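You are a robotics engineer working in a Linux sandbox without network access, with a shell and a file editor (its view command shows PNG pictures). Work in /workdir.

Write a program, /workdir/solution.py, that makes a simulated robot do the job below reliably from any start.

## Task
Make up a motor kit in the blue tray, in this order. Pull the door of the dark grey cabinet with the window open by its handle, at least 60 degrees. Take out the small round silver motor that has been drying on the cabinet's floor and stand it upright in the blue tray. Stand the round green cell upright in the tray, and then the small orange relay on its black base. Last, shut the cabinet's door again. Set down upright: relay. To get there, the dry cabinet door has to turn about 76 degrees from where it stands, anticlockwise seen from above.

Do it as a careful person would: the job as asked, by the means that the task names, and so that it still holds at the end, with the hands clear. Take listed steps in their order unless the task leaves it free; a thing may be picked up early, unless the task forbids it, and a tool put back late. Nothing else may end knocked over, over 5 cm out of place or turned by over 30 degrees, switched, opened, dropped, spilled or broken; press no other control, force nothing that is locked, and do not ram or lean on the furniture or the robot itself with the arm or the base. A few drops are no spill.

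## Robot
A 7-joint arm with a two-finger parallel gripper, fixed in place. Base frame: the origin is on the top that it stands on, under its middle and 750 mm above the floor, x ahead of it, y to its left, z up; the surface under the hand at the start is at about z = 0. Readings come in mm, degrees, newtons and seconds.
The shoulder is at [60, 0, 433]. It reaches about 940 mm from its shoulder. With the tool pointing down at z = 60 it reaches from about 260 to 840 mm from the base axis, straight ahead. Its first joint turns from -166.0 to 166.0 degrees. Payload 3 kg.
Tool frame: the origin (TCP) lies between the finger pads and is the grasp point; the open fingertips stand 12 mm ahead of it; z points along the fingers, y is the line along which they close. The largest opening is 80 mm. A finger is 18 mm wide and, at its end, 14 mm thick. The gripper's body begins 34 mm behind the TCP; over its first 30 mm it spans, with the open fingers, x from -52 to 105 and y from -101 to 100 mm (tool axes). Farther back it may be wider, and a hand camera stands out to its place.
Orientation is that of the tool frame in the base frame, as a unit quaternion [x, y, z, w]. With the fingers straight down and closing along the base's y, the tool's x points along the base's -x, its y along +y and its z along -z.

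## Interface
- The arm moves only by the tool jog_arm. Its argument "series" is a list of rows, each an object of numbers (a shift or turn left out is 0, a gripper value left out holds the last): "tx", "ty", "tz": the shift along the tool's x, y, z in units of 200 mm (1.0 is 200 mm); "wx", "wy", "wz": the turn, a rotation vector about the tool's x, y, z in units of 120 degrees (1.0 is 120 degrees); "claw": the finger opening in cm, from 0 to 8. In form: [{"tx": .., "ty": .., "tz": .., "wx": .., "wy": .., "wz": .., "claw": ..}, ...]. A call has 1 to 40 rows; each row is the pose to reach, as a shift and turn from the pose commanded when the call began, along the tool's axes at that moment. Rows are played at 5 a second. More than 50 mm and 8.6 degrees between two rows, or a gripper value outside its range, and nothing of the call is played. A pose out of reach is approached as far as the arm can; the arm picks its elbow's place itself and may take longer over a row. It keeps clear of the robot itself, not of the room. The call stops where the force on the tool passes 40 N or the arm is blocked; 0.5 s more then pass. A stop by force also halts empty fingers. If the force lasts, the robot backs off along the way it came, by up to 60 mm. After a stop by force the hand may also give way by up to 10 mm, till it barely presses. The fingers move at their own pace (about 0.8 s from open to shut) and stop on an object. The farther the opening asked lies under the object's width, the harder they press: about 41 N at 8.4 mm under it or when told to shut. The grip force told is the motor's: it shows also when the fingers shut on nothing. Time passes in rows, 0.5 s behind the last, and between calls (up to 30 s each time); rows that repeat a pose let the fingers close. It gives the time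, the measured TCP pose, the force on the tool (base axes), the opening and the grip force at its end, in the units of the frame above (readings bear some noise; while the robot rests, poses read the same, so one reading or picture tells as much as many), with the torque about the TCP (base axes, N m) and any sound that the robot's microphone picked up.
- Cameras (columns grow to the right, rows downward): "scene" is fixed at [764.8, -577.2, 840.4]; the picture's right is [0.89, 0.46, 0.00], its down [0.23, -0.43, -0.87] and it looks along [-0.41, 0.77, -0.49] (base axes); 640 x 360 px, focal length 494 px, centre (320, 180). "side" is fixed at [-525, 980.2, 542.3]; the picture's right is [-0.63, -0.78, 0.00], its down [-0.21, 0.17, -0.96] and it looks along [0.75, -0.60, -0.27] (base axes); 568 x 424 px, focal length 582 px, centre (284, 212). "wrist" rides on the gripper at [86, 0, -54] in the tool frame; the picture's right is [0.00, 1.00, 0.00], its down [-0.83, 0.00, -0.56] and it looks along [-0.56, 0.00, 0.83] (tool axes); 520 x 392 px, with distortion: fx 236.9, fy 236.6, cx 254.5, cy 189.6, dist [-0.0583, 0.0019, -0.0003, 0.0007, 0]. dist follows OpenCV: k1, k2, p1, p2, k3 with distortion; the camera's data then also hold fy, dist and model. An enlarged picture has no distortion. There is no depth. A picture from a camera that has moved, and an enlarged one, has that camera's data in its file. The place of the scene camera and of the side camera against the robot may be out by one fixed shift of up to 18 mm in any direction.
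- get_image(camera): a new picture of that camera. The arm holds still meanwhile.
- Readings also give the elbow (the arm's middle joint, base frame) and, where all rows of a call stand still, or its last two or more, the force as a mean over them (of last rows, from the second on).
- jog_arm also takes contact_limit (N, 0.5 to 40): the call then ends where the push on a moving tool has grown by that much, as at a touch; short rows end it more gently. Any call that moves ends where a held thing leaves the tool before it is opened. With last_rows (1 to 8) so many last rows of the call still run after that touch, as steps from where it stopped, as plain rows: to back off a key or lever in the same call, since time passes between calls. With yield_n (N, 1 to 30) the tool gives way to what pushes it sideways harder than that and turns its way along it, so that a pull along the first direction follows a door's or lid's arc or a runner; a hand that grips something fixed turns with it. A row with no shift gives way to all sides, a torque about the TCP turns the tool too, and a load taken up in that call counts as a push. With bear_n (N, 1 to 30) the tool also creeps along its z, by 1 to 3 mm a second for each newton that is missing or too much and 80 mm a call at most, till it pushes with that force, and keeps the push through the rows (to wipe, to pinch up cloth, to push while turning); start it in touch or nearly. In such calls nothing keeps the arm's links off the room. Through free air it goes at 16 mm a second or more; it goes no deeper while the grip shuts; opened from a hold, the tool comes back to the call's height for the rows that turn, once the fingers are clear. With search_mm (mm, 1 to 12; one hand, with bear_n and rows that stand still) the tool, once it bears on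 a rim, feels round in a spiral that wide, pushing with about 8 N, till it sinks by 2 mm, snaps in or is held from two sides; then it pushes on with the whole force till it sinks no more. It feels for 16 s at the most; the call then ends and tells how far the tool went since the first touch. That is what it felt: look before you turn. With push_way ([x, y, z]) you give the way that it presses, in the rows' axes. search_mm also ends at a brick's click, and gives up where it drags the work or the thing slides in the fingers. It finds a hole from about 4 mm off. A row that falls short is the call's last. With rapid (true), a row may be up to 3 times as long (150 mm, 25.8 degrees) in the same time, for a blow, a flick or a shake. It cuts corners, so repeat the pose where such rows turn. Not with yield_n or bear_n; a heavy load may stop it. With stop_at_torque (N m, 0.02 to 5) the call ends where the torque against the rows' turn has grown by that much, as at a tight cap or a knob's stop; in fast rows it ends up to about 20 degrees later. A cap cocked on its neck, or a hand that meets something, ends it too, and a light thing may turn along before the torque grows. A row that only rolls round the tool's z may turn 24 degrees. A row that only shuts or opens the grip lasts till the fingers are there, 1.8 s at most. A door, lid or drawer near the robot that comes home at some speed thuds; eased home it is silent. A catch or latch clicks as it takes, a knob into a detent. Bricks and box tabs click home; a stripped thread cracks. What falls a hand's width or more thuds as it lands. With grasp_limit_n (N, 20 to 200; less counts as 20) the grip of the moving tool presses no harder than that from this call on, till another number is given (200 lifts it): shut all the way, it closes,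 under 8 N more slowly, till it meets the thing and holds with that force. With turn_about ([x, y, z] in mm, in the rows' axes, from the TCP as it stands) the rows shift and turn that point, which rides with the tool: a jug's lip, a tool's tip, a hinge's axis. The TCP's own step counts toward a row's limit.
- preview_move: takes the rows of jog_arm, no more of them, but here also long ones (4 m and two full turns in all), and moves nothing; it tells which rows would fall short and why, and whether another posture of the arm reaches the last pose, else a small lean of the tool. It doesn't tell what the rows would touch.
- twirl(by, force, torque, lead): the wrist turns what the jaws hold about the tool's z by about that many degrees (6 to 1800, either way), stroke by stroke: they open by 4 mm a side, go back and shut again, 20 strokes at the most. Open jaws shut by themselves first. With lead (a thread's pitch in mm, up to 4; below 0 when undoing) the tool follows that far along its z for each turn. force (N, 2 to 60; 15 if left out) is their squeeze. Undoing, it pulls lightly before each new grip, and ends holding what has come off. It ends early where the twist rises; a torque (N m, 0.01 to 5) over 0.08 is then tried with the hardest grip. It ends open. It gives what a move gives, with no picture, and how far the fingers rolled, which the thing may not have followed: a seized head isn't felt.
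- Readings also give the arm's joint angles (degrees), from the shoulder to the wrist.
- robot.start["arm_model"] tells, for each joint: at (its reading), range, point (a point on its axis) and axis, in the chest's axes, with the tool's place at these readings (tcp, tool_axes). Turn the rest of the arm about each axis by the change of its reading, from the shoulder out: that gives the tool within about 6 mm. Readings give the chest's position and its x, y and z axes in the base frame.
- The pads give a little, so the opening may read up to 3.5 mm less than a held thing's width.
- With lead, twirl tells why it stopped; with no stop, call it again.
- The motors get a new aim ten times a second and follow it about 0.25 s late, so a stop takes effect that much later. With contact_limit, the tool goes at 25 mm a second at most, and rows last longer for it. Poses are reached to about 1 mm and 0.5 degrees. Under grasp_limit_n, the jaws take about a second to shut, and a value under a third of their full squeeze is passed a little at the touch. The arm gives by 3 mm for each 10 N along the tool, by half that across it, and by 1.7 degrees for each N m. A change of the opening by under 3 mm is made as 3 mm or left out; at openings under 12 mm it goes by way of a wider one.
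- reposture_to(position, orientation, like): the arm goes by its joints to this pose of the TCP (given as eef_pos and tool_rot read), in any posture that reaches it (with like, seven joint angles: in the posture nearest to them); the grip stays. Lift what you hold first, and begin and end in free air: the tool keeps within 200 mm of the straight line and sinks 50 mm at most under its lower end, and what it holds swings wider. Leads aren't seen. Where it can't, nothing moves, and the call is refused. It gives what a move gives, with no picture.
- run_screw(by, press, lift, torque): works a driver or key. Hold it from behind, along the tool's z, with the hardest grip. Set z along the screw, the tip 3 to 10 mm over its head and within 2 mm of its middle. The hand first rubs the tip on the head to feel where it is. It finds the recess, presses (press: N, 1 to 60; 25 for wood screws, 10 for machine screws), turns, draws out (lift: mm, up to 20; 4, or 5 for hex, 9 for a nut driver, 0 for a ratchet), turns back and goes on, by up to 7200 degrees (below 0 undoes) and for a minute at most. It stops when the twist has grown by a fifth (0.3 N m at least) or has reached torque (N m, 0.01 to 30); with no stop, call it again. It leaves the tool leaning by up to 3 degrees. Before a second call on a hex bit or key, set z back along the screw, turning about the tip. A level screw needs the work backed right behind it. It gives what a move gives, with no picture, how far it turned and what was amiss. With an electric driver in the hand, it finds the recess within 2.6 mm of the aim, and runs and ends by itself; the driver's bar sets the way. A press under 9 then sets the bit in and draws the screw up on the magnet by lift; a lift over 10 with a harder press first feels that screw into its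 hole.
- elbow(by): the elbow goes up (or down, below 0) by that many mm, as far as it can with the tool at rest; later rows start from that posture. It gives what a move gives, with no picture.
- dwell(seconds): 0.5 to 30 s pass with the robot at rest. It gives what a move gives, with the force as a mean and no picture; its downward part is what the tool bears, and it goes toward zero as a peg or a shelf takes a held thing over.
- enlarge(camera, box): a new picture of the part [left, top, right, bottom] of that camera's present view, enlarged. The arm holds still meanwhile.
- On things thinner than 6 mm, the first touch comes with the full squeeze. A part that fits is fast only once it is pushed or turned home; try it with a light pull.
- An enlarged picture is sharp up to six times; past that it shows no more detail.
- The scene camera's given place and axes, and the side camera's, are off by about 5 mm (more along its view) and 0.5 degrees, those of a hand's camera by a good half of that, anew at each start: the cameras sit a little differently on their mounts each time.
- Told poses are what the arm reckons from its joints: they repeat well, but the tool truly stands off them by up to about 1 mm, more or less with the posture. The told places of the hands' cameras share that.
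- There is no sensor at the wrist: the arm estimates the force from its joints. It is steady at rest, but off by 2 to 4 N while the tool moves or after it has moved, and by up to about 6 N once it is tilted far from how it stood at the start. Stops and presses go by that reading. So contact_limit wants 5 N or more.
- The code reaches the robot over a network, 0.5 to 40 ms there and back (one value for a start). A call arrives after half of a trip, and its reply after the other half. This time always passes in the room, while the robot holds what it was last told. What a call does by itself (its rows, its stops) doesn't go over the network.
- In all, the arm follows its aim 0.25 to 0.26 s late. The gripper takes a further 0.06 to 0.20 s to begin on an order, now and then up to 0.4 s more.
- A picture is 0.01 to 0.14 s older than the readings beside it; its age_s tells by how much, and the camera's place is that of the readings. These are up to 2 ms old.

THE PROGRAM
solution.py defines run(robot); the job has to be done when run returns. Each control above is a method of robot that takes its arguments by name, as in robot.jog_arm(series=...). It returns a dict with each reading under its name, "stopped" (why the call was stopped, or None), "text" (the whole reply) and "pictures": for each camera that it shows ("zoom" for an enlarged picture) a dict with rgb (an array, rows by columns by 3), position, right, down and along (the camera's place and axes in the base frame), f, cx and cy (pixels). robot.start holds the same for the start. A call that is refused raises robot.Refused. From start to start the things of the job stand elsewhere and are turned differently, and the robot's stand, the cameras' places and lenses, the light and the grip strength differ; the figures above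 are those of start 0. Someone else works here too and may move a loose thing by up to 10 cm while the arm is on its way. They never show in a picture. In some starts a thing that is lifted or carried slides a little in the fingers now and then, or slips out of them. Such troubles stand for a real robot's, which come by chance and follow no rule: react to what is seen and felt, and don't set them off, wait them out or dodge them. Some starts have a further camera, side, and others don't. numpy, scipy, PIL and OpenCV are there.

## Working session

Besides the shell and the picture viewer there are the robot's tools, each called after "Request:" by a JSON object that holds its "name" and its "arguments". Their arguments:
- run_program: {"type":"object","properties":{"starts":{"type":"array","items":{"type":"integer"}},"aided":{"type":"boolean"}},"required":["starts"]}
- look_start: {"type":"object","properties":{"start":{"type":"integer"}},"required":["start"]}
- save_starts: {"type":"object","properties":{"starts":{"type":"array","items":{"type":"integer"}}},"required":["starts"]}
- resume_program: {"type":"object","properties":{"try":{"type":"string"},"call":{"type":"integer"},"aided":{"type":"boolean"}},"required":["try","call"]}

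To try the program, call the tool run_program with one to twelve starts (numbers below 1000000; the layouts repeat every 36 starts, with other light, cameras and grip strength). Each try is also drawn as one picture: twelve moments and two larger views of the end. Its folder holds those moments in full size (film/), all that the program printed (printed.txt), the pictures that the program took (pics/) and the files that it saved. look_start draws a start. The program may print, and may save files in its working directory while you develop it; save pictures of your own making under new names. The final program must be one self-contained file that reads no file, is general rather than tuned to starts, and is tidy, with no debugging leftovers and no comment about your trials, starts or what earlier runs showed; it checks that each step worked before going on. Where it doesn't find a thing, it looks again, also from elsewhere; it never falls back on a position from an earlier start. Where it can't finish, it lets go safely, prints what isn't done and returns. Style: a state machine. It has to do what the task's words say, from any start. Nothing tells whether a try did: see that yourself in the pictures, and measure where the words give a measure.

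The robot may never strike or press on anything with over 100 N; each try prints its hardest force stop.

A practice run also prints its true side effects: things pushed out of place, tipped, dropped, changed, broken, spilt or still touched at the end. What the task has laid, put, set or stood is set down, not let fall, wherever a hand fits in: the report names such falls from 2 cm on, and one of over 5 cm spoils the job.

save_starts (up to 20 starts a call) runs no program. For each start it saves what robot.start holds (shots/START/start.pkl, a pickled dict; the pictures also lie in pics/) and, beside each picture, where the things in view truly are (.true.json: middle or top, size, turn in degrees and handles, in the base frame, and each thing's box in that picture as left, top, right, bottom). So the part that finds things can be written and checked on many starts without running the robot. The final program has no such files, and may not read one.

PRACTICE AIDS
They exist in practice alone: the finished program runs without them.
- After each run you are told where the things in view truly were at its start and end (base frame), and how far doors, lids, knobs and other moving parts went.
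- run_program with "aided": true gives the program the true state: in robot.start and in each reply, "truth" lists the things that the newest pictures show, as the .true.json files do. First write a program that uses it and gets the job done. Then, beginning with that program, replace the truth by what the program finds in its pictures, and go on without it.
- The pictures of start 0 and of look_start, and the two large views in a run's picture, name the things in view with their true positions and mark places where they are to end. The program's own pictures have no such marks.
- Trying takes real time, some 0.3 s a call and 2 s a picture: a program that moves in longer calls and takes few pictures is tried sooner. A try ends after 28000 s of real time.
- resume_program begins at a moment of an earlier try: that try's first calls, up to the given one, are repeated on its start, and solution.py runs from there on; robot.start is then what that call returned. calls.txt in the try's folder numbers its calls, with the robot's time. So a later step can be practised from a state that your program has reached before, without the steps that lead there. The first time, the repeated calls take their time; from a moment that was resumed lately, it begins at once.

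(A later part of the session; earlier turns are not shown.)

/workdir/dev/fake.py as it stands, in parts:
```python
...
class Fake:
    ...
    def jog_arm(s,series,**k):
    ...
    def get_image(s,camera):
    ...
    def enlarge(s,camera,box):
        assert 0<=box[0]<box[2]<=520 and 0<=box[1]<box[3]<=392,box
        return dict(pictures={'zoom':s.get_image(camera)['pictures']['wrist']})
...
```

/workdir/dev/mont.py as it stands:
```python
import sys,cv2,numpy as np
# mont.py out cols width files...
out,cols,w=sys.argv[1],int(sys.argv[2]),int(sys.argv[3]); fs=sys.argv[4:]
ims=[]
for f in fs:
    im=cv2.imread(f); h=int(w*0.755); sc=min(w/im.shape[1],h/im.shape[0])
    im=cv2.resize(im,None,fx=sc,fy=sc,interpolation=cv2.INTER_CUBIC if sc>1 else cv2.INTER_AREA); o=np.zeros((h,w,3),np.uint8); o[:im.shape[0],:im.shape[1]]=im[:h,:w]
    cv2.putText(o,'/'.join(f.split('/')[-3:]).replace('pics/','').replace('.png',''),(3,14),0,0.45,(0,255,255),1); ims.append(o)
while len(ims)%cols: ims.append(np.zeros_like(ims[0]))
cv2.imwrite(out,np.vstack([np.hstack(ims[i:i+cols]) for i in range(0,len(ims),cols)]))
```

```bash
cd /workdir && cat runs/025_start11183/printed.txt | head -40; sed -n 55,110p runs/025_start11183/calls.txt | cut -c1-220; ls runs/025_start11183 runs/025_start11183/pics | head -80
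```

```text
set down: something is in the cell's way down
set down: something is in the cell's way down
set down: something is in the cell's way down
set down: something is in the cell's way down
set down: something is in the cell's way down
set down: something is in the cell's way down
set down: something is in the cell's way down
set down: something is in the cell's way down
set down: something is in the cell's way down
set down: something is in the cell's way down
set down: something is in the cell's way down
Not done: the cell does not stand in the tray.
55 182.2 s reposture_to
56 184.0 s reposture_to
57 185.4 s reposture_to
58 186.7 s reposture_to
59 188.0 s reposture_to
60 189.3 s reposture_to
61 190.3 s reposture_to
62 190.4 s get_image
63 201.2 s jog_arm
64 205.4 s reposture_to
65 205.4 s get_image
66 208.9 s jog_arm
67 210.2 s jog_arm
68 212.1 s jog_arm
69 230.4 s reposture_to
70 231.4 s reposture_to
71 232.4 s reposture_to
72 233.6 s reposture_to
73 234.7 s reposture_to
74 235.9 s reposture_to
75 236.9 s reposture_to
76 237.9 s reposture_to
77 239.0 s reposture_to
78 240.0 s reposture_to
79 241.1 s reposture_to
80 242.1 s reposture_to
81 243.0 s reposture_to
82 244.0 s reposture_to
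83 245.0 s reposture_to
84 246.0 s reposture_to
85 246.0 s get_image
86 249.7 s jog_arm
87 250.8 s jog_arm
88 252.2 s jog_arm
89 253.3 s jog_arm
90 256.5 s jog_arm
91 262.6 s jog_arm
92 266.2 s jog_arm
93 267.3 s jog_arm
94 268.7 s jog_arm
95 269.8 s jog_arm
96 272.9 s jog_arm
97 274.6 s reposture_to
98 275.8 s reposture_to
99 276.9 s reposture_to
100 278.0 s reposture_to
101 279.2 s reposture_to
102 280.2 s reposture_to
103 281.3 s reposture_to
104 282.3 s reposture_to
105 283.4 s reposture_to
106 284.5 s reposture_to
107 285.6 s reposture_to
108 286.6 s reposture_to
109 287.7 s reposture_to
110 291.4 s jog_arm
runs/025_start11183:
calls.txt
film
film.png
pics
printed.txt
solution.py

runs/025_start11183/pics:
000_scene.json
000_scene.png
000_side.json
000_side.png
000_wrist.json
000_wrist.png
003_wrist.json
003_wrist.png
008_wrist.json
008_wrist.png
013_wrist.json
013_wrist.png
016_wrist.json
016_wrist.png
020_wrist.json
020_wrist.png
048_wrist.json
048_wrist.png
052_wrist.json
052_wrist.png
059_wrist.json
059_wrist.png
069_wrist.json
069_wrist.png
078_wrist.json
078_wrist.png
082_wrist.json
082_wrist.png
105_wrist.json
105_wrist.png
204_wrist.json
204_wrist.png
209_wrist.json
209_wrist.png
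214_wrist.json
214_wrist.png
220_wrist.json
220_wrist.png
229_wrist.json
229_wrist.png
261_wrist.json
261_wrist.png
265_wrist.json
265_wrist.png
```

```bash
cd /workdir && python dev/mont.py dev/a.png 2 780 runs/025_start11183/pics/078_wrist.png runs/025_start11183/pics/082_wrist.png runs/025_start11183/pics/105_wrist.png runs/025_start11183/pics/204_wrist.png; cat dev/build.sh; ls dev; cat dev/harness.py 2>/dev/null | head -120
```

```text
# build.sh            -> final file;   build.sh dev [hook] -> with the logging harness
cd /workdir; cat src/00_head.py src/10_arm.py src/20_world.py src/30_plan.py src/35_moves.py src/40_robot.py src/50_vision.py src/60_job.py > solution.py
if [ "$1" = dev ]; then cat dev/spy.py $2 >> solution.py; fi
python -m py_compile solution.py && wc -l solution.py
a.png
aided1.py
b.png
build.sh
build_truth.sh
comp.py
cover.py
crops.py
data.py
dbg.py
dbg2.py
doorstudy.py
ed.py
ends.py
exp.py
fake.py
fing.py
fuzz.sh
inject.py
inject2.py
jig.py
k.py
kin.py
lg.sh
lg2.sh
lib0.py
lie.py
lie.sh
many.sh
mk1.py
mont.py
ov.py
pack.py
paths.py
prof.py
reach.py
shape.py
sheet.py
show.py
spy.py
strip.py
t_cab.py
t_cell.py
t_edge.py
t_false.py
t_fing.py
t_first.py
t_fit.py
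t_g.py
t_hover.py
t_hover2.py
t_incab.py
t_relay.py
t_search.py
t_self.py
t_tab.py
t_tab2.py
t_tab3.py
t_zoom.py
truth_eyes.py
util.py
v.py
why.py
why2.py
why3.py
```

View /workdir/dev/a.png

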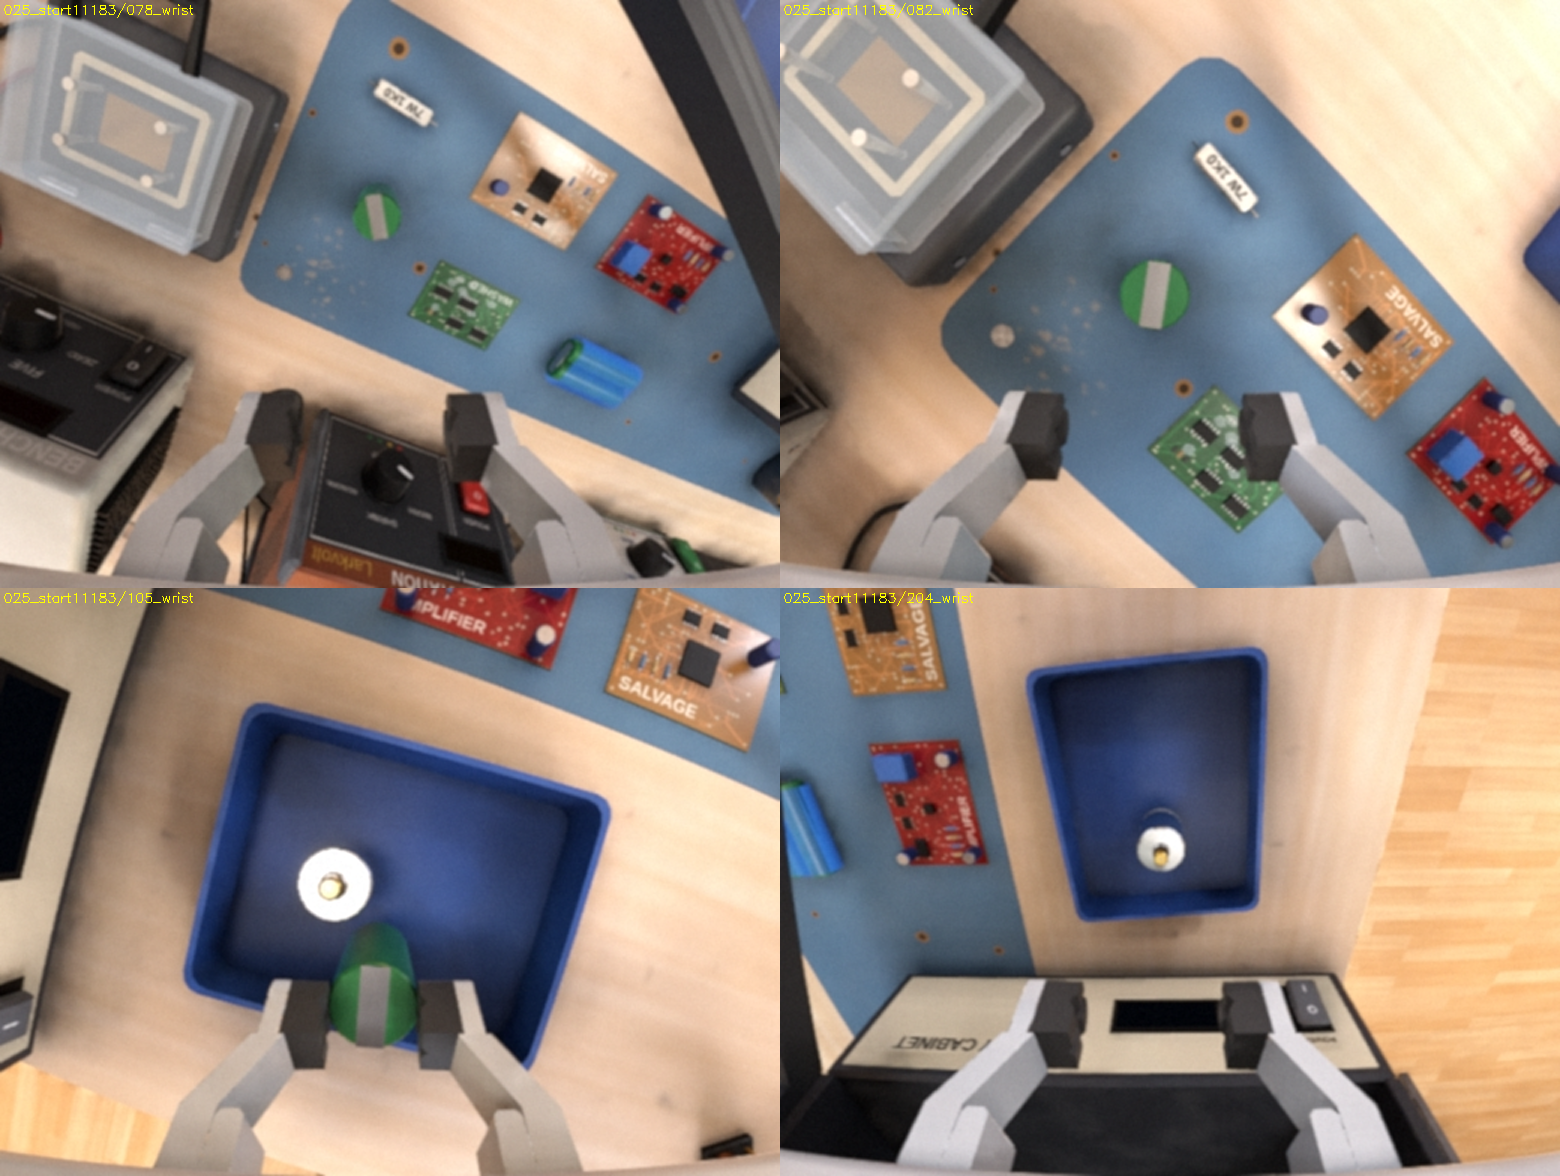

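```bash
cd /workdir && cat dev/spy.py; cat src/20_world.py
```

```text
# ---------------- dev harness (never part of the final file) ----------------
import pickle,time,sys as _sys,traceback
np.set_printoptions(suppress=True,linewidth=200,precision=1)
NAMES={'motor':'damp motor','cell':'cell with a tab','relay':'open relay'}
class Spy:
    def __init__(s,r): s.r=r; s.start=r.start; s.Refused=r.Refused; s.n=0; s.truth={}; s.data=[]; s.last=r.start; s.state=''; s.job=None; s.log=open('log.txt','w'); s.upd(r.start)
    def say(s,*a): print(*a,file=s.log,flush=True)
    def upd(s,r):
        for t in r.get('truth',[]):
            if 'top' not in t:
                o=s.truth.get(t['name'])
                if o and 'tilt' in t and (o['centre']!=t['centre'] or o['tilt']!=t['tilt']): s.say('   truth',t['name'],t['centre'],'yaw',t['yaw'],'tilt',t['tilt'],t.get('foot_top_z'))
                s.truth[t['name']]=t
    def __getattr__(s,k):
        def f(**a):
            s.n+=1
            try: r=getattr(s.r,k)(**a)
            except s.Refused as e: s.say(s.n,k,'REFUSED',e); raise
            if k in('get_image','enlarge'):
                T={t['name']:t for t in r.get('truth',[]) if 'top' not in t}; s.upd(r); j=s.job; p=r['pictures']['zoom' if k=='enlarge' else a['camera']]
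                s.data.append(dict(tag=('zoom ' if k=='enlarge' else '')+s.state,n=s.n,pic=p,seen=T,truth=dict(s.truth),last={k:s.last[k] for k in ('eef_pos','tool_rot','opening','joint angles')},corr=j.correction,
                    room=dict(cab=j.room.cabinet and (j.room.cabinet.origin,j.room.cabinet.yaw),door=j.room.door_angle,tray=j.room.tray and (j.room.tray.origin,j.room.tray.yaw),parts={q.name:(f.origin,f.yaw,f.rest) for q,f in j.room.parts.items()})))
                s.say(s.n,'PIC' if k=='get_image' else 'PICZ',len(s.data)-1)
            elif 'eef_pos' in r:
                s.last=r
                ex=[l for l in r['text'].split('\n') if l.startswith('heard')]
                s.say(s.n,k[:4],r['time'],np.array(r['eef_pos']),np.array(r['joint angles']).round(),'F',r['contact_force'],'w',r['opening'],r['grasp_force'],(r['stopped'] or '')[:70],ex or '', ('dq %.1f'%np.abs(np.array(a['like'])-r['joint angles']).max()) if 'like' in a else '')
                s.upd(r)
            return r
        return f
def _desc(x):
    if isinstance(x,list): return '; '.join(map(_desc,x[:3]))
    if isinstance(x,Sighting): return '%.2f %s'%(x.score,x.frame and '%s %.1f%s'%(x.frame.origin,x.frame.yaw,'' if x.frame.upright else ' LYING%.0f'%np.degrees(np.arccos(x.frame.rest[2,2]))))
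    if isinstance(x,Frame): return '%s %.0f'%(x.origin,x.yaw)
    return str(x)
def _watch(name):
    fn=globals()[name]
    def g(*a,**k):
        r=fn(*a,**k)
        if _sys._getframe(1).f_code.co_name not in ('<listcomp>','find_part','leaning_fits'): SPY.say('  ',name,*[p.name for p in a if isinstance(p,Part)],_desc(r))
        return r
    globals()[name]=g
for _n in 'cell_by_its_tab camera_correction locate_cabinet measure_cabinet measure_jig measure_door find_tray fit_part find_part'.split(): _watch(_n)
def _state(name):
    fn=getattr(Job,name)
    def g(self):
        SPY.state=name+' '+(self.part.name if self.part else '')
        if name!='choose': SPY.say('STATE',SPY.state,self.hold and 'w%.0f %s lean %.0f'%(self.hold.width,self.hold.place,self.hold.lean) or '')
        try: return HOOKS.get(name,lambda j,f:f(j))(self,fn)
        except Setback as e: SPY.say('SETBACK',e); raise
    setattr(Job,name,g)
HOOKS={}
for _s in State:
    if _s is not State.END: _state(_s.name.lower())
def run(robot):
    global SPY
    SPY=Spy(robot); SPY.job=j=Job(SPY); t=time.time()
    try: j.run()
    finally:
        SPY.say('real %.0f s'%(time.time()-t)); pickle.dump(SPY.data,open('data.pkl','wb'))
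# --------------------------------------------------------------------------
# The things of the job and the room they take up
# --------------------------------------------------------------------------

@dataclass
class Frame:
    """A place, a turn about the vertical and, for a thing that lies, how it is tipped over."""
    origin: np.ndarray
    yaw: float = 0.0
    rest: np.ndarray = field(default_factory=lambda: np.eye(3))

    @property
    def axes(self):
        return spin(self.yaw) @ self.rest

    @property
    def upright(self):
        return self.rest[2, 2] > 0.9

    @property
    def on_end(self):
        return abs(self.rest[2, 2]) > 0.9

    def to_base(self, points):
        return self.origin + np.asarray(points, float) @ self.axes.T

    def to_local(self, points):
        return (np.asarray(points, float) - self.origin) @ self.axes

    def shifted(self, shift):
        return replace(self, origin=self.origin + shift)

    def turned(self, degrees, pivot=(0, 0, 0)):
        """Turned about the vertical through one of its own points."""
        turned = replace(self, yaw=self.yaw + degrees)
        return turned.shifted(self.to_base(pivot) - turned.to_base(pivot))

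    def box(self, low, high, rounding=0.0):
        """An obstacle: middle, half sizes, yaw and the radius of its upright edges."""
        low, high = np.array(low, float), np.array(high, float)
        return np.r_[self.to_base((low + high) / 2), np.abs(self.rest) @ (high - low) / 2, self.yaw, rounding]


@dataclass(frozen=True)
class Solid:
    """A box, or the upright cylinder within it."""
    low: tuple
    high: tuple
    colour: str = None
    is_round: bool = False


class Shape:
    """Solids that make up a thing. Its frame has the origin under its foot and z along its height."""

    def __init__(self, *solids):
        self.solids = solids
        self.corners = np.array([corner for solid in solids for corner in product(*zip(solid.low, solid.high))], float)
        self.low, self.high = self.corners.min(axis=0), self.corners.max(axis=0)
        self.middle, self.size = (self.low + self.high) / 2, self.high - self.low

    def boxes(self, frame):
        return [frame.box(solid.low, solid.high) for solid in self.solids]

    def resting(self, spot, yaw, rest=np.eye(3)):
        """Its frame when it rests on a level surface with its middle over the spot."""
        frame = Frame(np.zeros(3), yaw, rest)
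        return frame.shifted(spot - [*frame.to_base(self.middle)[:2], frame.to_base(self.corners)[:, 2].min()])


class Part(Shape):
    """A part of the kit, with the ways to take it: (axis that the jaws close along, width, height)."""

    def __init__(self, name, solids, grips):
        super().__init__(*solids)
        self.name, self.grips = name, grips
        self.is_round = solids[0].is_round
        rolls = {0: 90} if self.is_round else {0: 95, 90: 100, 180: 95, 270: 100}
        self.lying_rests = [tipped(angle) @ spin(roll) for roll, angle in rolls.items()]

    def end_for_end(self, frame):
        """The frame that puts it in the same place with its top and its foot swapped."""
        return Frame(frame.to_base(self.size[2] * UP), frame.yaw + 180, spin(180) @ frame.rest @ tipped(180))

    def boxes(self, frame):
        return [frame.box(self.low, self.high, self.high[0] if self.is_round and frame.upright else 0)]


def cylinder(radius, foot, top, colour=None, x=0.0):
    return Solid((x - radius, -radius, foot), (x + radius, radius, top), colour, True)


MOTOR = Part("motor", [cylinder(13.4, 0, 3.5), cylinder(13.2, 3.5, 37), cylinder(4.5, 37, 40),
                       cylinder(3.5, 42.5, 49, "orange")], [(1, 27, 24), (1, 27, 29), (1, 27, 35)])
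CELL = Part("cell", [cylinder(13, 0, 49.8, "green"), cylinder(4, 49.8, 50)],
            [(1, 26, 31), (1, 26, 36), (1, 26, 42)])
RELAY = Part("relay", [Solid((-15, -11, 0), (15, 11, 4), "black"), cylinder(8, 4, 22, "orange", x=-4.5),
                       Solid((8.5, -7, 4), (11.5, 7, 24), "orange"), Solid((-13, -6, 24), (13, 6, 26))],
             [(1, 16, 19.5), (0, 26, 19.5)])
KIT = (MOTOR, CELL, RELAY)

TRAY_FLOOR = 3.0
TRAY = Shape(*(Solid(low, high, "blue") for low, high in (
    ((-75, -60, 0), (-72, 60, 30)), ((72, -60, 0), (75, 60, 30)), ((-75, -60, 0), (75, -57, 30)),
    ((-75, 57, 0), (75, 60, 30)), ((-75, -60, 0), (75, 60, TRAY_FLOOR)))))
TRAY_WALLS = Shape(*TRAY.solids[:4])

# The cabinet's frame: origin on the bench under the hinge, x into the cabinet, y along the shut door.
CABINET_FLOOR = 100.0
BENCH_EDGE = 372.0
HANDLE, HANDLE_WIDTH = np.array([-40.0, 333.0, 250.0]), 10.0
DOOR = Shape(Solid((-8, -3, 100), (10, 357, 400), "dark"), Solid((-8.5, 23, 125), (10.5, 331, 376), "dark"))
HANDLE_BAR = Shape(Solid((-46, 327, 188), (-34, 339, 312)), Solid((-46, 327, 188), (0, 339, 200)),
                   Solid((-46, 327, 300), (0, 339, 312)))
CABINET = Shape(Solid((11, -3, 0), (291, 357, 400), "dark"), Solid((10, 7, 12), (11, 347, 96), "pale"),
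                Solid((9, 180, 36), (10, 256, 66), "dark"), *DOOR.solids)
CABINET_PANEL = Shape(Solid((10, 7, 12), (11, 347, 96), "pale"), Solid((9, 180, 36), (10, 256, 66), "black"),
                      Solid((-8, -3, 100), (10, 357, 123), "black"))
# The cabinet's base, back, roof, sides, shelf and switch.
CABINET_WALLS = Shape(*(Solid(*corners) for corners in (
    ((8, -3, 0), (291, 357, CABINET_FLOOR)), ((270, -3, 0), (291, 357, 400)), ((10, -3, 384), (291, 357, 400)),
    ((10, -3, 0), (291, 14, 400)), ((10, 341, 0), (291, 357, 400)), ((55, -3, 276), (291, 357, 286)),
    ((-6, 298, 22), (10, 329, 70)))))
# Room kept for the bench's instruments, which stand beyond the cabinet's hinge side.
INSTRUMENTS = Shape(Solid((-1200, -600, 0), (300, -150, 150)), Solid((-1200, -600, 0), (300, -200, 370)))
# The test jig's base, its lid and the lid's handle.
JIG = Shape(Solid((-65, -55, 0), (65, 55, 40), "dark"), Solid((-56, -45, 40), (56, 45, 64)),
            *(Solid((left, back, 58), (right, 74, 66), "black")
              for left, right, back in ((-33, 33, 67), (-33, -26, 43), (26, 33, 43))))

BASE = Frame(np.zeros(3))
# The bench itself, with the flat things that lie on it, and with small things that may stand on it.
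BENCH_TOP, BENCH_FLATS, BENCH_CLUTTER = ([BASE.box((-3000, -3000, -100), (3000, 3000, z))] for z in (0, 20, 50))
# Until the cabinet is found, anything of its height may stand anywhere round the robot.
UNKNOWN = [BASE.turned(yaw).box((400, -3000, 0), (3000, 3000, 410)) for yaw in range(0, 360, 45)]
STAND_PLATE = Shape(Solid((-210, -138, 57), (143, 215, 101)))
STAND = [BASE.box(STAND_PLATE.low - 6, STAND_PLATE.high + 6), BASE.box((-130, -130, 0), (130, 130, 70), 130),
         BASE.box((-205, 130, 100), (-135, 200, 1200), 35)]
OWN_COLUMN = [BASE.box((-95, -95, 100), (135, 95, 200), 70), BASE.box((-10, -70, 100), (130, 70, 400), 70),
              BASE.box((-55, -115, 365), (175, 115, 500), 115)]


def distance_to(boxes, points, far=130):
    """Distance from each point to the nearest of the boxes, up to `far`."""
    boxes, points = np.array(boxes, np.float32), np.asarray(points, np.float32)
    x, y, z = (np.ascontiguousarray(points[..., k]) for k in range(3))
    cos, sin = np.cos(np.radians(boxes[:, 6])), np.sin(np.radians(boxes[:, 6]))
    spans = (boxes[:, 3:6] * np.abs([cos, cos, np.ones_like(cos)]).T
             + boxes[:, [4, 3, 5]] * np.abs([sin, sin, np.zeros_like(sin)]).T + far)
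    low, high = (x.min(), y.min(), z.min()), (x.max(), y.max(), z.max())
    near = ((boxes[:, :3] + spans > low) & (boxes[:, :3] - spans < high)).all(axis=1)
    nearest = np.full(x.shape, far, np.float32)
    for (cx, cy, cz, hx, hy, hz, _, rounding), c, s in zip(boxes[near], cos[near], sin[near]):
        a = np.abs((x - cx) * c + (y - cy) * s) - hx + rounding
        b = np.abs((y - cy) * c - (x - cx) * s) - hy + rounding
        flat = signed_length(a, b) - rounding
        nearest = np.minimum(nearest, signed_length(flat, np.abs(z - cz) - hz))
    return nearest


def signed_length(a, b):
    """Distance from a corner's inside, given the distances beyond its two sides; negative within."""
    return np.sqrt(np.maximum(a, 0) ** 2 + np.maximum(b, 0) ** 2) + np.minimum(np.maximum(a, b), 0)


@dataclass
class Room:
    """Where things were last seen. The jig's place is kept in the cabinet's frame."""
    cabinet: Frame = None
    door_angle: float = 0.0
    tray: Frame = None
    parts: dict = field(default_factory=dict)
    jig_place: tuple = (-470, -17, 0)

    @property
    def door(self):
        return self.cabinet and self.cabinet.turned(self.door_angle)

    @property
    def jig(self):
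        return Frame(self.cabinet.to_base(self.jig_place), self.cabinet.yaw)

    def things(self, without=None):
        """The shapes that stand on the bench, each with its frame."""
        things = [(CABINET_WALLS, self.cabinet), (DOOR, self.door), (HANDLE_BAR, self.door),
                  (TRAY_WALLS, self.tray), *self.parts.items()]
        return [(shape, frame) for shape, frame in things if frame and shape is not without]

    def solids(self, without=None):
        return [box for shape, frame in self.things(without) for box in shape.boxes(frame)]

    def boxes(self, without=None):
        """All that the arm has to clear, the bench's top apart."""
        if not self.cabinet:
            return STAND + UNKNOWN
        return STAND + self.solids(without) + INSTRUMENTS.boxes(self.cabinet) + JIG.boxes(self.jig)

    def floors(self):
        return BENCH_TOP + [self.tray.box(TRAY.solids[4].low, TRAY.solids[4].high)]

    def in_tray(self, point):
        return self.tray is not None and (np.abs(self.tray.to_local(point)[:2]) < TRAY.high[:2] - 6).all()

    def in_cabinet(self, point):
        x, y, _ = self.cabinet.to_local(point)
        return 10 < x < 291 and -3 < y < 357

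    def to_edge(self, points):
        """How far points are within the bench's front edge."""
        return BENCH_EDGE - self.cabinet.to_local(points)[..., 1]

    def beyond_edge(self, margin):
        """A box round all that is nearer to the bench's front edge than the margin, or past it."""
        return self.cabinet.box((-3000, BENCH_EDGE - margin, -100), (3000, 3000, 3000))

    def floor_under(self, point):
        height = CABINET_FLOOR if self.in_cabinet(point) else TRAY_FLOOR if self.in_tray(point) else 0.0
        return np.array([point[0], point[1], height])

    def middle_of(self, part):
        return self.parts[part].to_base(part.middle)

    def stands_in_tray(self, part):
        return part in self.parts and self.parts[part].upright and self.in_tray(self.middle_of(part))

    def move_tray(self, tray):
        """Takes the tray's new place; what stands in it has gone along."""
        if self.tray:
            tray = replace(tray, yaw=self.tray.yaw + wrap(tray.yaw - self.tray.yaw, 180))
            for part, frame in self.parts.items():
                if self.in_tray(self.middle_of(part)):
                    origin = tray.to_base(self.tray.to_local(frame.origin))
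                    self.parts[part] = Frame(origin, frame.yaw + tray.yaw - self.tray.yaw, frame.rest)
        self.tray = tray
```

```bash
cd /workdir && cat src/50_vision.py
```

```text
# --------------------------------------------------------------------------
# Seeing: a shape is drawn as the camera would see it, and matched by edges and colour
# --------------------------------------------------------------------------

EDGE_SHARE = 0.6
GRAIN = 0.012


def ramp(values, start, end):
    return np.clip((values - start) / (end - start), 0, 1)


def colour_map(rgb, colour):
    """How well each pixel fits the colour, from 0 to 1."""
    red, green, blue = np.log(rgb + 6).transpose(2, 0, 1)
    if colour == "green":
        return ramp(np.minimum(green - red, green - blue + 0.05), 0.05, 0.25)
    if colour == "blue":
        return ramp(blue - green, 0.25, 0.42) * ramp(blue - red, 0.3, 0.5)
    if colour == "orange":
        return ramp(red - blue, 0.55, 0.95) * ramp(red - green, 0.0, 0.15)
    if colour == "grey":
        return ramp(np.ptp([red, green, blue], axis=0), 0.4, 0.17)
    if colour == "pale":
        return ramp(rgb.min(axis=2), 45, 85)
    if colour == "dark":
        return ramp(rgb[..., 0], 135, 75) * ramp(np.abs(blue - red), 0.6, 0.4)
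    return ramp(rgb.max(axis=2), 85, 45)


def edge_map(image):
    """Edges of any contrast, as their strength times the cosine and sine of twice their direction."""
    shape = (*image.shape[:2], -1)
    image = cv2.GaussianBlur(image, (0, 0), 0.9)
    gx, gy = (cv2.Sobel(image, cv2.CV_32F, *order, scale=1 / 8).reshape(shape) for order in ((1, 0), (0, 1)))
    xx, yy, xy = ((a * b).mean(axis=2) for a, b in ((gx, gx), (gy, gy), (gx, gy)))
    scale = 0.5 * (xx + yy) + 1.2 * cv2.GaussianBlur(xx + yy, (0, 0), 2.0) + GRAIN ** 2
    return np.dstack([(xx - yy) / scale, 2 * xy / scale])


def cast(shape, frame, eye, rays):
    """Where rays first meet a shape, in ray lengths, and on which face: 3 times the solid's number plus an axis."""
    start = frame.to_local(eye).astype(np.float32)
    rays = np.ascontiguousarray((rays @ frame.axes.astype(np.float32)).transpose(2, 0, 1))
    depth, face = np.full(rays.shape[1:], np.inf, np.float32), np.full(rays.shape[1:], -1)
    with np.errstate(divide="ignore", invalid="ignore"):
        for n, solid in enumerate(shape.solids):
            low, high = np.float32(solid.low) - start, np.float32(solid.high) - start
            a, b = low[:, None, None] / rays, high[:, None, None] / rays
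            enter, leave = np.minimum(a, b), np.maximum(a, b)
            if solid.is_round:
                (x, y, _), radius = (low + high) / 2, (high[0] - low[0]) / 2
                flat, towards = rays[0] ** 2 + rays[1] ** 2, rays[0] * x + rays[1] * y
                root = np.sqrt(towards ** 2 - flat * (x * x + y * y - radius ** 2))
                enter[:2], leave[:2] = (towards - root) / flat, (towards + root) / flat
            first = enter.max(axis=0)
            hit = (first > 0) & (first < np.minimum(leave.min(axis=0), depth))
            depth[hit], face[hit] = first[hit], 3 * n + enter[:, hit].argmax(axis=0)
    return depth, face


class Picture:
    """A camera's picture. `rows` limits the part in use; `correction` shifts the camera along its own axes."""

    def __init__(self, data, rows=None, correction=(0, 0, 0)):
        self.rgb = np.asarray(data["rgb"], np.float32)[:rows]
        self.axes = np.array([data["right"], data["down"], data["along"]], float).T
        self.eye = np.array(data["position"], float) + self.axes @ correction
        self.focal = np.array([data["f"], data.get("fy") or data["f"]])
        self.centre = np.array([data["cx"], data["cy"]]) - 0.5
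        self.k1, self.k2 = (0, 0) if data.get("dist") is None else data["dist"][:2]

    def pixels(self, points):
        """Where points show, and whether they are within the picture."""
        local = (points - self.eye) @ self.axes
        flat = np.clip(local[..., :2] / np.maximum(local[..., 2:], 1e-3), -1.5, 1.5)
        square = (flat ** 2).sum(axis=-1, keepdims=True)
        pixels = self.centre + self.focal * flat * (1 + self.k1 * square + self.k2 * square ** 2)
        inside = (pixels >= 0) & (pixels <= np.array(self.rgb.shape[1::-1]) - 1)
        return pixels.astype(np.float32), inside.all(axis=-1) & (local[..., 2] > 0)

    def colours(self, points):
        """The colours where rows of points show."""
        return cv2.remap(self.rgb, self.pixels(points)[0], None, cv2.INTER_LINEAR, borderMode=cv2.BORDER_REPLICATE)


class Patch:
    """A picture round a point, redrawn as if looked at squarely, with `scale` mm to a pixel."""

    def __init__(self, picture, centre, half, scale, colours, hiders):
        self.eye, self.half, self.scale, self.colours = picture.eye, half, scale, colours
        self.distance = np.linalg.norm(centre - self.eye)
        along = (centre - self.eye) / self.distance
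        right = np.cross(picture.axes[:, 1], along)
        right /= np.linalg.norm(right)
        self.axes = np.column_stack([right, np.cross(along, right), along])
        x, y = np.meshgrid(*[np.arange(-half, half + 1) * scale] * 2)
        self.rays = np.float32(np.dstack([x, y, np.full_like(x, self.distance, float)]) @ self.axes.T)
        pixels, self.shown = picture.pixels(self.eye + self.rays)
        shrink = scale * picture.focal[0] / self.distance
        rgb = cv2.GaussianBlur(picture.rgb, (0, 0), 0.4 * shrink) if shrink > 1.3 else picture.rgb
        self.rgb = cv2.remap(rgb, pixels, None, cv2.INTER_CUBIC, borderMode=cv2.BORDER_REPLICATE).clip(0, 255)
        for shape, frame in hiders:
            self.shown &= cast(shape, frame, self.eye, self.rays)[0] > 1 - 30 / self.distance
        tints = [colour_map(self.rgb, colour) - 0.5 for colour in colours]
        self.features = np.float32(np.dstack([edge_map(np.log(self.rgb + 15)), *tints]) * self.shown[..., None])

    def template(self, shape, frame, half):
        """Weights for the features, whose sum is near 1 where the shape is and near 0 elsewhere."""
        inner = slice(self.half - half, self.half + half + 1)
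        face = cast(shape, frame, self.eye, self.rays[inner, inner])[1]
        edges = edge_map(np.float32(face))
        tints = []
        for colour in self.colours:
            own = np.array([solid.colour == colour for solid in shape.solids] + [False])[face // 3]
            beside = ~own & (cv2.dilate(np.uint8(own), cv2.getStructuringElement(cv2.MORPH_ELLIPSE, (11, 11))) > 0)
            tints.append((own - beside * own.sum() / (beside.sum() + 1)) / (np.sqrt(own.sum()) + 1))
        weight = (1 - EDGE_SHARE) / (sum(tint.clip(0).sum() for tint in tints) + 1e-6)
        return np.float32(np.dstack([EDGE_SHARE * edges / ((edges ** 2).sum() + 1e-6), *(weight * t for t in tints)]))

    def scores(self, shape, frame, half, points):
        """How well the shape fits when it is moved from the patch's centre to each of the points."""
        response = cv2.matchTemplate(self.features, self.template(shape, frame, half), cv2.TM_CCORR)
        local = (points - self.eye) @ self.axes
        pixels = local[:, :2] / local[:, 2:] * self.distance / self.scale + self.half - half
        return cv2.remap(response, np.float32(pixels[None]), None, cv2.INTER_CUBIC, borderMode=cv2.BORDER_REPLICATE)[0]


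@dataclass
class Sighting:
    score: float
    frame: Frame


def best(sightings):
    return max(sightings, key=lambda sighting: sighting.score, default=Sighting(0.0, None))


def match(pictures, shape, frames, reach, scale, hiders=(), plane=np.eye(3)[:2]):
    """The best fit of each of the frames when it may shift by up to `reach` along the plane."""
    centre, radius = np.mean([frame.to_base(shape.middle) for frame in frames], axis=0), np.linalg.norm(shape.size) / 2
    steps = np.arange(-reach, reach + 1e-6, scale / 2 if reach < 12 * scale else scale)
    shifts = np.array(list(product(steps, steps))) @ plane
    colours = sorted({solid.colour for solid in shape.solids} - {None})
    scores = np.zeros((len(frames), len(shifts)))
    for picture in pictures:
        half = int(radius / scale / np.sqrt(max(1 - (radius / np.linalg.norm(centre - picture.eye)) ** 2, 0.4))) + 4
        patch = Patch(picture, centre, half + 3 + int(1.4 * reach / scale), scale, colours, hiders)
        if patch.shown.any():
            scores += [patch.scores(shape, frame, half, centre + shifts) for frame in frames]
    return [Sighting(row.max() / len(pictures), frame.shifted(shifts[row.argmax()]))
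            for frame, row in zip(frames, scores)]


def refine(pictures, shape, frame, steps, hiders=()):
    """Homes in on a shape; each step gives the reach, the scale and the turns to try."""
    for reach, scale, turns in steps:
        frames = [frame.turned(turn, shape.middle) for turn in turns]
        sighting = best(match(pictures, shape, frames, reach, scale, hiders))
        frame = sighting.frame
    return sighting


def leading(sightings, shape, count):
    """The best sightings that differ from each other, best first."""
    kept, outlines = [], []
    for sighting in sorted(sightings, key=lambda sighting: -sighting.score):
        corners = sighting.frame.to_base(shape.corners)
        if len(kept) < count and all(np.abs(corners - other).max() > shape.size.max() / 2 for other in outlines):
            kept.append(sighting)
            outlines.append(corners)
    return kept


def tiles(room, pictures, around, radius, step):
    """Spots on the bench and the cabinet's floor that show in the pictures, within the radius."""
    xs, ys = 10 + step * (np.arange(-int(1000 / step), int(280 / step)) + 0.5), np.arange(-200, 400, step)
    spots = [room.floor_under(room.cabinet.to_base((x, y, 0))) for x, y in product(xs, ys)]
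    return [spot for spot in spots if np.linalg.norm((spot - around)[:2]) < radius + 0.7 * step
            and (room.door_angle > 30 or not room.in_cabinet(spot)) and any(p.pixels(spot)[1] for p in pictures)]


def camera_correction(picture, opening):
    """How far the wrist camera sits from its told place, along its axes, as the fingers in its picture show."""
    pad, back = opening / 2 + np.array([0, 9.4]), opening / 2 + np.array([9.4, 13.2])
    fingers = Shape(*(Solid((-8.8, min(side * y), -4.5), (8.8, max(side * y), 13), colour)
                      for side in (-1, 1) for y, colour in ((pad, "dark"), (back, None))))
    axes = picture.axes @ spin(-90) @ hand(0, CAMERA_PITCH).T @ hand(0, 0)
    tcp = picture.eye - axes @ CAMERA_PLACE
    along = (tcp - picture.eye) / np.linalg.norm(CAMERA_PLACE)
    frames = [Frame(tcp + depth * along, 0, axes) for depth in np.arange(-12, 12.1, 0.75)]
    seen = best(match([picture], fingers, frames, 9, 0.5, plane=np.array([axes[:, 1], np.cross(along, axes[:, 1])])))
    return (tcp - seen.frame.origin) @ picture.axes if seen.score > 0.25 else np.zeros(3)


def locate_cabinet(pictures):
    """Searches all round the robot for a cabinet whose door is turned its way."""
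    found = []
    for x, y in product(range(-1120, 1121, 160), repeat=2):
        if 500 < np.hypot(x, y) < 1150:
            frames = [CABINET.resting(np.array([x, y, 0]), heading((x, y)) + turn) for turn in range(-60, 61, 12)]
            found += match(pictures, CABINET, frames, 96, 12)
    steps = ((60, 10, range(-12, 13, 6)), (20, 6, range(-4, 5, 2)))
    return best(refine(pictures, CABINET, seen.frame, steps) for seen in leading(found, CABINET, 6))


def measure_cabinet(picture, guess):
    steps = ((44, 4, range(-12, 13, 3)), (8, 2, range(-2, 3)), (3, 1.2, np.arange(-0.6, 0.7, 0.3)))
    return refine([picture], CABINET_PANEL, guess, steps)


def measure_jig(picture, guess):
    return refine([picture], JIG, guess, ((20, 2, (0,)), (3, 1, (0,))))


def measure_door(picture, room, angles):
    """The angle, out of those given, at which the door fits the picture best, and by how much it beats the rest."""
    scores = [match([picture], DOOR, [room.cabinet.turned(angle)], 1.5, 1.5)[0].score for angle in angles]
    return angles[np.argmax(scores)], max(scores) - np.median(scores)


def find_tray(pictures, room, around, radius):
    hiders = [(CABINET_WALLS, room.cabinet), (DOOR, room.door), (STAND_PLATE, BASE)]
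    found = []
    for spot in tiles(room, pictures, around, radius, 80):
        if not room.in_cabinet(spot):
            frames = [Frame(spot * [1, 1, 0], yaw) for yaw in range(0, 180, 15)]
            found += match(pictures, TRAY, frames, 52, 4, hiders)
    steps = ((24, 3, (-10, -5, 0, 5, 10)), (6, 1.5, (-3, -1.5, 0, 1.5, 3)), (2, 1, (-0.7, 0, 0.7)))
    return best(refine(pictures, TRAY, seen.frame, steps, hiders) for seen in leading(found, TRAY, 3))


def fit_part(pictures, room, part, frame, reach=10):
    """Homes in on a part that is about where the frame says."""
    turns = (0,) if part.is_round and frame.upright else np.arange(-2, 3)
    frame = part.resting(room.floor_under(frame.to_base(part.middle)), frame.yaw, frame.rest)
    steps = ((reach, 1, 8 * np.array(turns)), (3, 0.7, 2.5 * np.array(turns)))
    return refine(pictures, part, frame, steps, room.things(without=part) + [(STAND_PLATE, BASE)])


def sheen(picture, frames):
    """What to add to the scores of lying motors. The can mirrors what is round it, so that it has
    few edges in the blue tray; only its crest is always grey."""
    axes = np.array([frame.to_base(np.linspace(6, 34, 8)[:, None] * UP) for frame in frames])
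    along = np.array([frame.axes[:, 2] for frame in frames])[:, None]
    across = 20 * np.cross(along, UP)
    grey = np.sort(colour_map(picture.colours(axes + 13 * (UP - along[..., 2:] * along)), "grey"))[:, 1]
    blue = colour_map(picture.colours(np.hstack([axes - across, axes + across])), "blue").mean(axis=1)
    return 0.2 * grey * blue - 0.25 * (1 - grey)


def core_gaps(room, part, frames):
    """For each frame, the distance from the part's axis to the nearest other thing."""
    cores = [frame.to_base(np.linspace(9, part.size[2] - 9, 5)[:, None] * UP) for frame in frames]
    return distance_to(room.solids(without=part), cores).min(axis=1)


def weighed(pictures, room, part, sightings):
    """The sightings that do not put the part into some other thing, a lying motor's with its sheen counted in."""
    if not sightings:
        return []
    frames = [seen.frame for seen in sightings]
    extras = np.mean([sheen(picture, frames) for picture in pictures], axis=0) * (part is MOTOR)
    return [Sighting(seen.score + extra * (not seen.frame.upright), seen.frame)
            for seen, extra, gap in zip(sightings, extras, core_gaps(room, part, frames)) if gap > 5]


def leaning_fits(pictures, room, part, frame):
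    """Fits of a round part that rests with one end on some other thing, about where it seems to lie."""
    if frame.upright or not part.is_round or core_gaps(room, part, [frame])[0] > 30:
        return []
    frames = [part.resting(frame.to_base(part.middle), frame.yaw, tipped(tilt)) for tilt in (45, 58, 72, 108, 122, 135)]
    fits = [fit_part(pictures, room, part, frame, reach=16) for frame in frames]
    gaps = core_gaps(room, part, [seen.frame for seen in fits])
    return [Sighting(seen.score - 0.03, seen.frame) for seen, gap in zip(fits, gaps) if gap < 18]


def find_part(pictures, room, part, around, radius, may_lie):
    """The fits of a part within the radius and clear of other things, best first: upright or, if it may, lying."""
    poses = [(yaw, np.eye(3)) for yaw in range(0, 360, 360 if part.is_round else 24)]
    if may_lie:
        poses += product(range(0, 360, 24), part.lying_rests)
    hiders = room.things(without=part) + [(STAND_PLATE, BASE)]
    found = []
    for spot in tiles(room, pictures, around, radius, 56):
        for upright in (True, False)[:1 + may_lie]:
            frames = [part.resting(spot, yaw, rest) for yaw, rest in poses if (rest[2, 2] > 0.9) == upright]
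            found += match(pictures, part, frames, 36, 1.5, hiders)
    rough = leading(weighed(pictures, room, part, found), part, 8)
    found = [fit_part(pictures, room, part, seen.frame) for seen in rough]
    for seen in leading(found, part, 3):
        found += leaning_fits(pictures, room, part, seen.frame)
    return leading(weighed(pictures, room, part, found), part, 8)


def cell_by_its_tab(picture, room, frame):
    """The cell's frame with its top at the end that has the metal tab; None if neither end shows.
    The tab crosses the middle of its end, which in any light is then far less green than beside it."""
    disc = np.array([[(x, y, CELL.size[2]) for x, y in product(range(-10, 11), repeat=2) if np.hypot(x, y) <= 10]])
    inner = np.hypot(disc[..., 0], disc[..., 1]) <= 7
    for end in (frame, CELL.end_for_end(frame)):
        face = end.to_base(disc)
        middle = face.mean(axis=(0, 1))
        if (unit(picture.eye - middle) @ end.axes[:, 2] > 0.35 and picture.pixels(face)[1].all()
                and distance_to(room.solids(without=CELL), np.linspace(middle, picture.eye, 200)).min() > 5):
            red, green, _ = np.log(picture.colours(face) + 6).transpose(2, 0, 1)
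            is_plain = np.percentile((green - red)[inner], 25) > max(0.1, 0.62 * np.percentile(green - red, 85))
            return CELL.end_for_end(end) if is_plain else end
    return None
```

```bash
cd /workdir && cat > solution.py <<'EOF'
import numpy as np
from scipy.spatial.transform import Rotation
def run(robot):
    r=robot.start
    R=Rotation.from_quat(r['tool_rot']).as_matrix()
    print(r['eef_pos'],r['opening'],r['grasp_force'],r['contact_force'],'lean',np.degrees(np.arccos(-R[2,2])),R.round(2))
    robot.get_image(camera='wrist'); robot.enlarge(camera='wrist',box=[150,170,360,330])
    robot.enlarge(camera='scene',box=[200,100,440,240])
    def down(d,n):
        s=R.T@np.array([0,0,-d])/200
        return robot.jog_arm(series=[dict(tx=s[0]*k/n,ty=s[1]*k/n,tz=s[2]*k/n) for k in range(1,n+1)],contact_limit=6)
    for i in range(3):
        r=down(54,36); print(r['eef_pos'],r['opening'],r['contact_force'],r['stopped'])
        if r['stopped']:
            robot.enlarge(camera='wrist',box=[150,170,360,330])
            r=down(-3,2); print(r['eef_pos'],r['opening'],r['contact_force'],r['stopped'])
EOF
cat dev/v.py | head -60
```

```text
import sys,time; sys.path.insert(0,'/workdir/dev')
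from data import *
exec(''.join(open(f'/workdir/src/{n}.py').read() for n in '00_head 10_arm 20_world 30_plan 35_moves 40_robot 50_vision 60_job'.split()))
cv2.setNumThreads(1)
NAMES={'motor':'damp motor','cell':'cell with a tab','relay':'open relay'}
def tframe(t): return Frame(np.array([*t['centre'][:2],t['foot_top_z'][0]],float),t['yaw'])
def overlay(pic,shape,frame,radius=None,px=200):
    radius=radius or np.linalg.norm(shape.size)*0.7; P=Patch(pic,frame.to_base(shape.middle),px//2,2*radius/px,[],[])
    f=cast(shape,frame,P.eye,P.rays)[1]; e=(f!=np.roll(f,1,0))|(f!=np.roll(f,1,1)); im=P.rgb[:,:,::-1].astype(np.uint8).copy(); im[e]=(255,0,255); return im

def truecab(D,x):
    o,R=hframe([y for y in D if y['run']==x['run'] and 'damp motor' in y['truth'] and 'dry cabinet door' in y['truth']][0]['truth']); return Frame(o,heading(R[:,0]))
_c={}
def corr(D,x):
    if x['run'] not in _c:
        s=[y for y in D if y['run']==x['run'] and y['tag'].startswith('survey')][0]; _c[x['run']]=camera_correction(Picture(s['pic']),s['last']['opening'])
    return _c[x['run']]
def trueroom(D,x):
    T=x['truth']; r=Room(truecab(D,x),T['dry cabinet door']['now'])
    if 'blue board tray' in T: r.tray=tframe(T['blue board tray'])
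    for p in KIT:
        if NAMES[p.name] in T and T[NAMES[p.name]]['tilt']<5: r.parts[p]=tframe(T[NAMES[p.name]])
    return r
```

Request:
{"name": "resume_program", "arguments": {"try": "025_start11183", "call": 84, "aided": true}}

```text
start 11183: the program ran to its end; ended at 255 s after 12 calls; force stops 0; side effects: tab cell is still touched; picture: runs/026_start11183/film.png
truly, at the start (base frame, mm): dry cabinet door middle [504.0, 445.0, 250.0], turned to 0.0 degrees (shut 0.0, open 92.0); damp motor middle [502.0, 502.0, 125.0], turned -135.0 degrees; blue board tray top [384.0, 371.0, 3.0], turned 49.0 degrees; cell with a tab middle [395.0, 84.0, 25.0], turned 171.0 degrees; open relay middle [165.0, 269.0, 13.0], turned -103.0 degrees; wire spool middle [689.0, 513.0, 307.0], turned -45.0 degrees; hot air wand middle [619.0, -18.0, 225.0], turned -135.0 degrees
truly, at the end (base frame, mm): dry cabinet door middle [464.0, 246.0, 250.0], turned to 68.1 degrees (shut 0.0, open 92.0); damp motor middle [399.0, 389.0, 28.0], turned 165.0 degrees; blue board tray top [384.0, 371.0, 3.0], turned 49.0 degrees; cell with a tab middle [364.0, 389.0, 31.0], turned -30.0 degrees; open relay middle [165.0, 269.0, 13.0], turned -103.0 degrees; blue board tray middle [384.0, 371.0, 15.0], turned 49.0 degrees; dry cabinet power switch middle [409.0, 543.0, 45.0], turned to -7.0 degrees (shut -7.0, open 7.0); amplifier board middle [495.0, 269.0, 7.0], turned -135.0 degrees; salvage board middle [417.0, 191.0, 7.0], turned -135.0 degrees; power resistor middle [342.0, 117.0, 5.0], turned -139.0 degrees; sleeved cell pack middle [573.0, 205.0, 10.0], turned -135.0 degrees; washed board middle [488.0, 120.0, 1.0], turned -135.0 degrees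; dry cabinet middle [612.0, 548.0, 200.0], turned -45.0 degrees; hot air station power switch middle [629.0, 88.0, 40.0], turned to -7.0 degrees (shut -7.0, open 7.0); hot air station heat knob middle [569.0, 34.0, 60.0], turned to 0.0 degrees (shut 0.0, open 120.0); test jig clamp lid middle [306.0, -23.0, 55.0], turned to -0.0 degrees (shut 0.0, open 100.0)
truly, parts that move: dry cabinet door turns from 0 (shut) to 92 (open) degrees: 0 at the start, 0 to 68.1 on the way, 68.1 at the end; dry cabinet power switch turns from -7 (shut) to 7 (open) degrees: -7 at the start, -7 to -7 on the way, -7 at the end; hot air station heat knob turns from 0 (shut) to 120 (open) degrees: 0 at the start, 0 to 0 on the way, 0 at the end; test jig clamp lid turns from 0 (shut) to 100 (open) degrees: -0 at the start, -0 to -0 on the way, -0 at the end; hot air station power switch turns from -7 (shut) to 7 (open) degrees: -7 at the start, -7 to -7 on the way, -7 at the end; power supply power switch turns from -7 (shut) to 7 (open) degrees: -7 at the start, -7 to -7 on the way, -7 at the end; power supply voltage knob turns from 0 (shut) to 180 (open) degrees: 0 at the start, 0 to 0 on the way, 0 at the end; soldering station heat knob turns from 0 (shut) to 120 (open) degrees: 0 at the start, 0 to 0 on the way, 0 at the end
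[360.8, 390.1, 80.3] 24.8 42.8 [-0.7, 0.7, 1.2] lean 30.1970084650292 [[ 0.78 -0.44  0.45]
 [-0.38 -0.9  -0.22]
 [ 0.5  -0.   -0.86]]
[360.5, 390.8, 60.4] 24.8 [-2.8, -0.7, 2.4] stopped in row 15: the force on the tool changed by as much as was asked; the commanded pose now lies on the row's line, as far along as the tool got
[360.7, 390.4, 63.1] 24.8 [-1.3, -1.5, 0.4] None
[360.7, 390.7, 60.4] 24.8 [-1.7, -1.3, 1.9] stopped in row 5: the force on the tool changed by as much as was asked; the commanded pose now lies on the row's line, as far along as the tool got
[360.7, 390.7, 63.0] 24.8 [-0.6, -1.4, 0.4] None
[360.9, 390.6, 60.5] 24.8 [-0.2, -0.8, 2.3] stopped in row 4: the force on the tool changed by as much as was asked; the commanded pose now lies on the row's line, as far along as the tool got
[360.7, 390.6, 63.9] 24.8 [1.2, 0.1, 0.6] None
```

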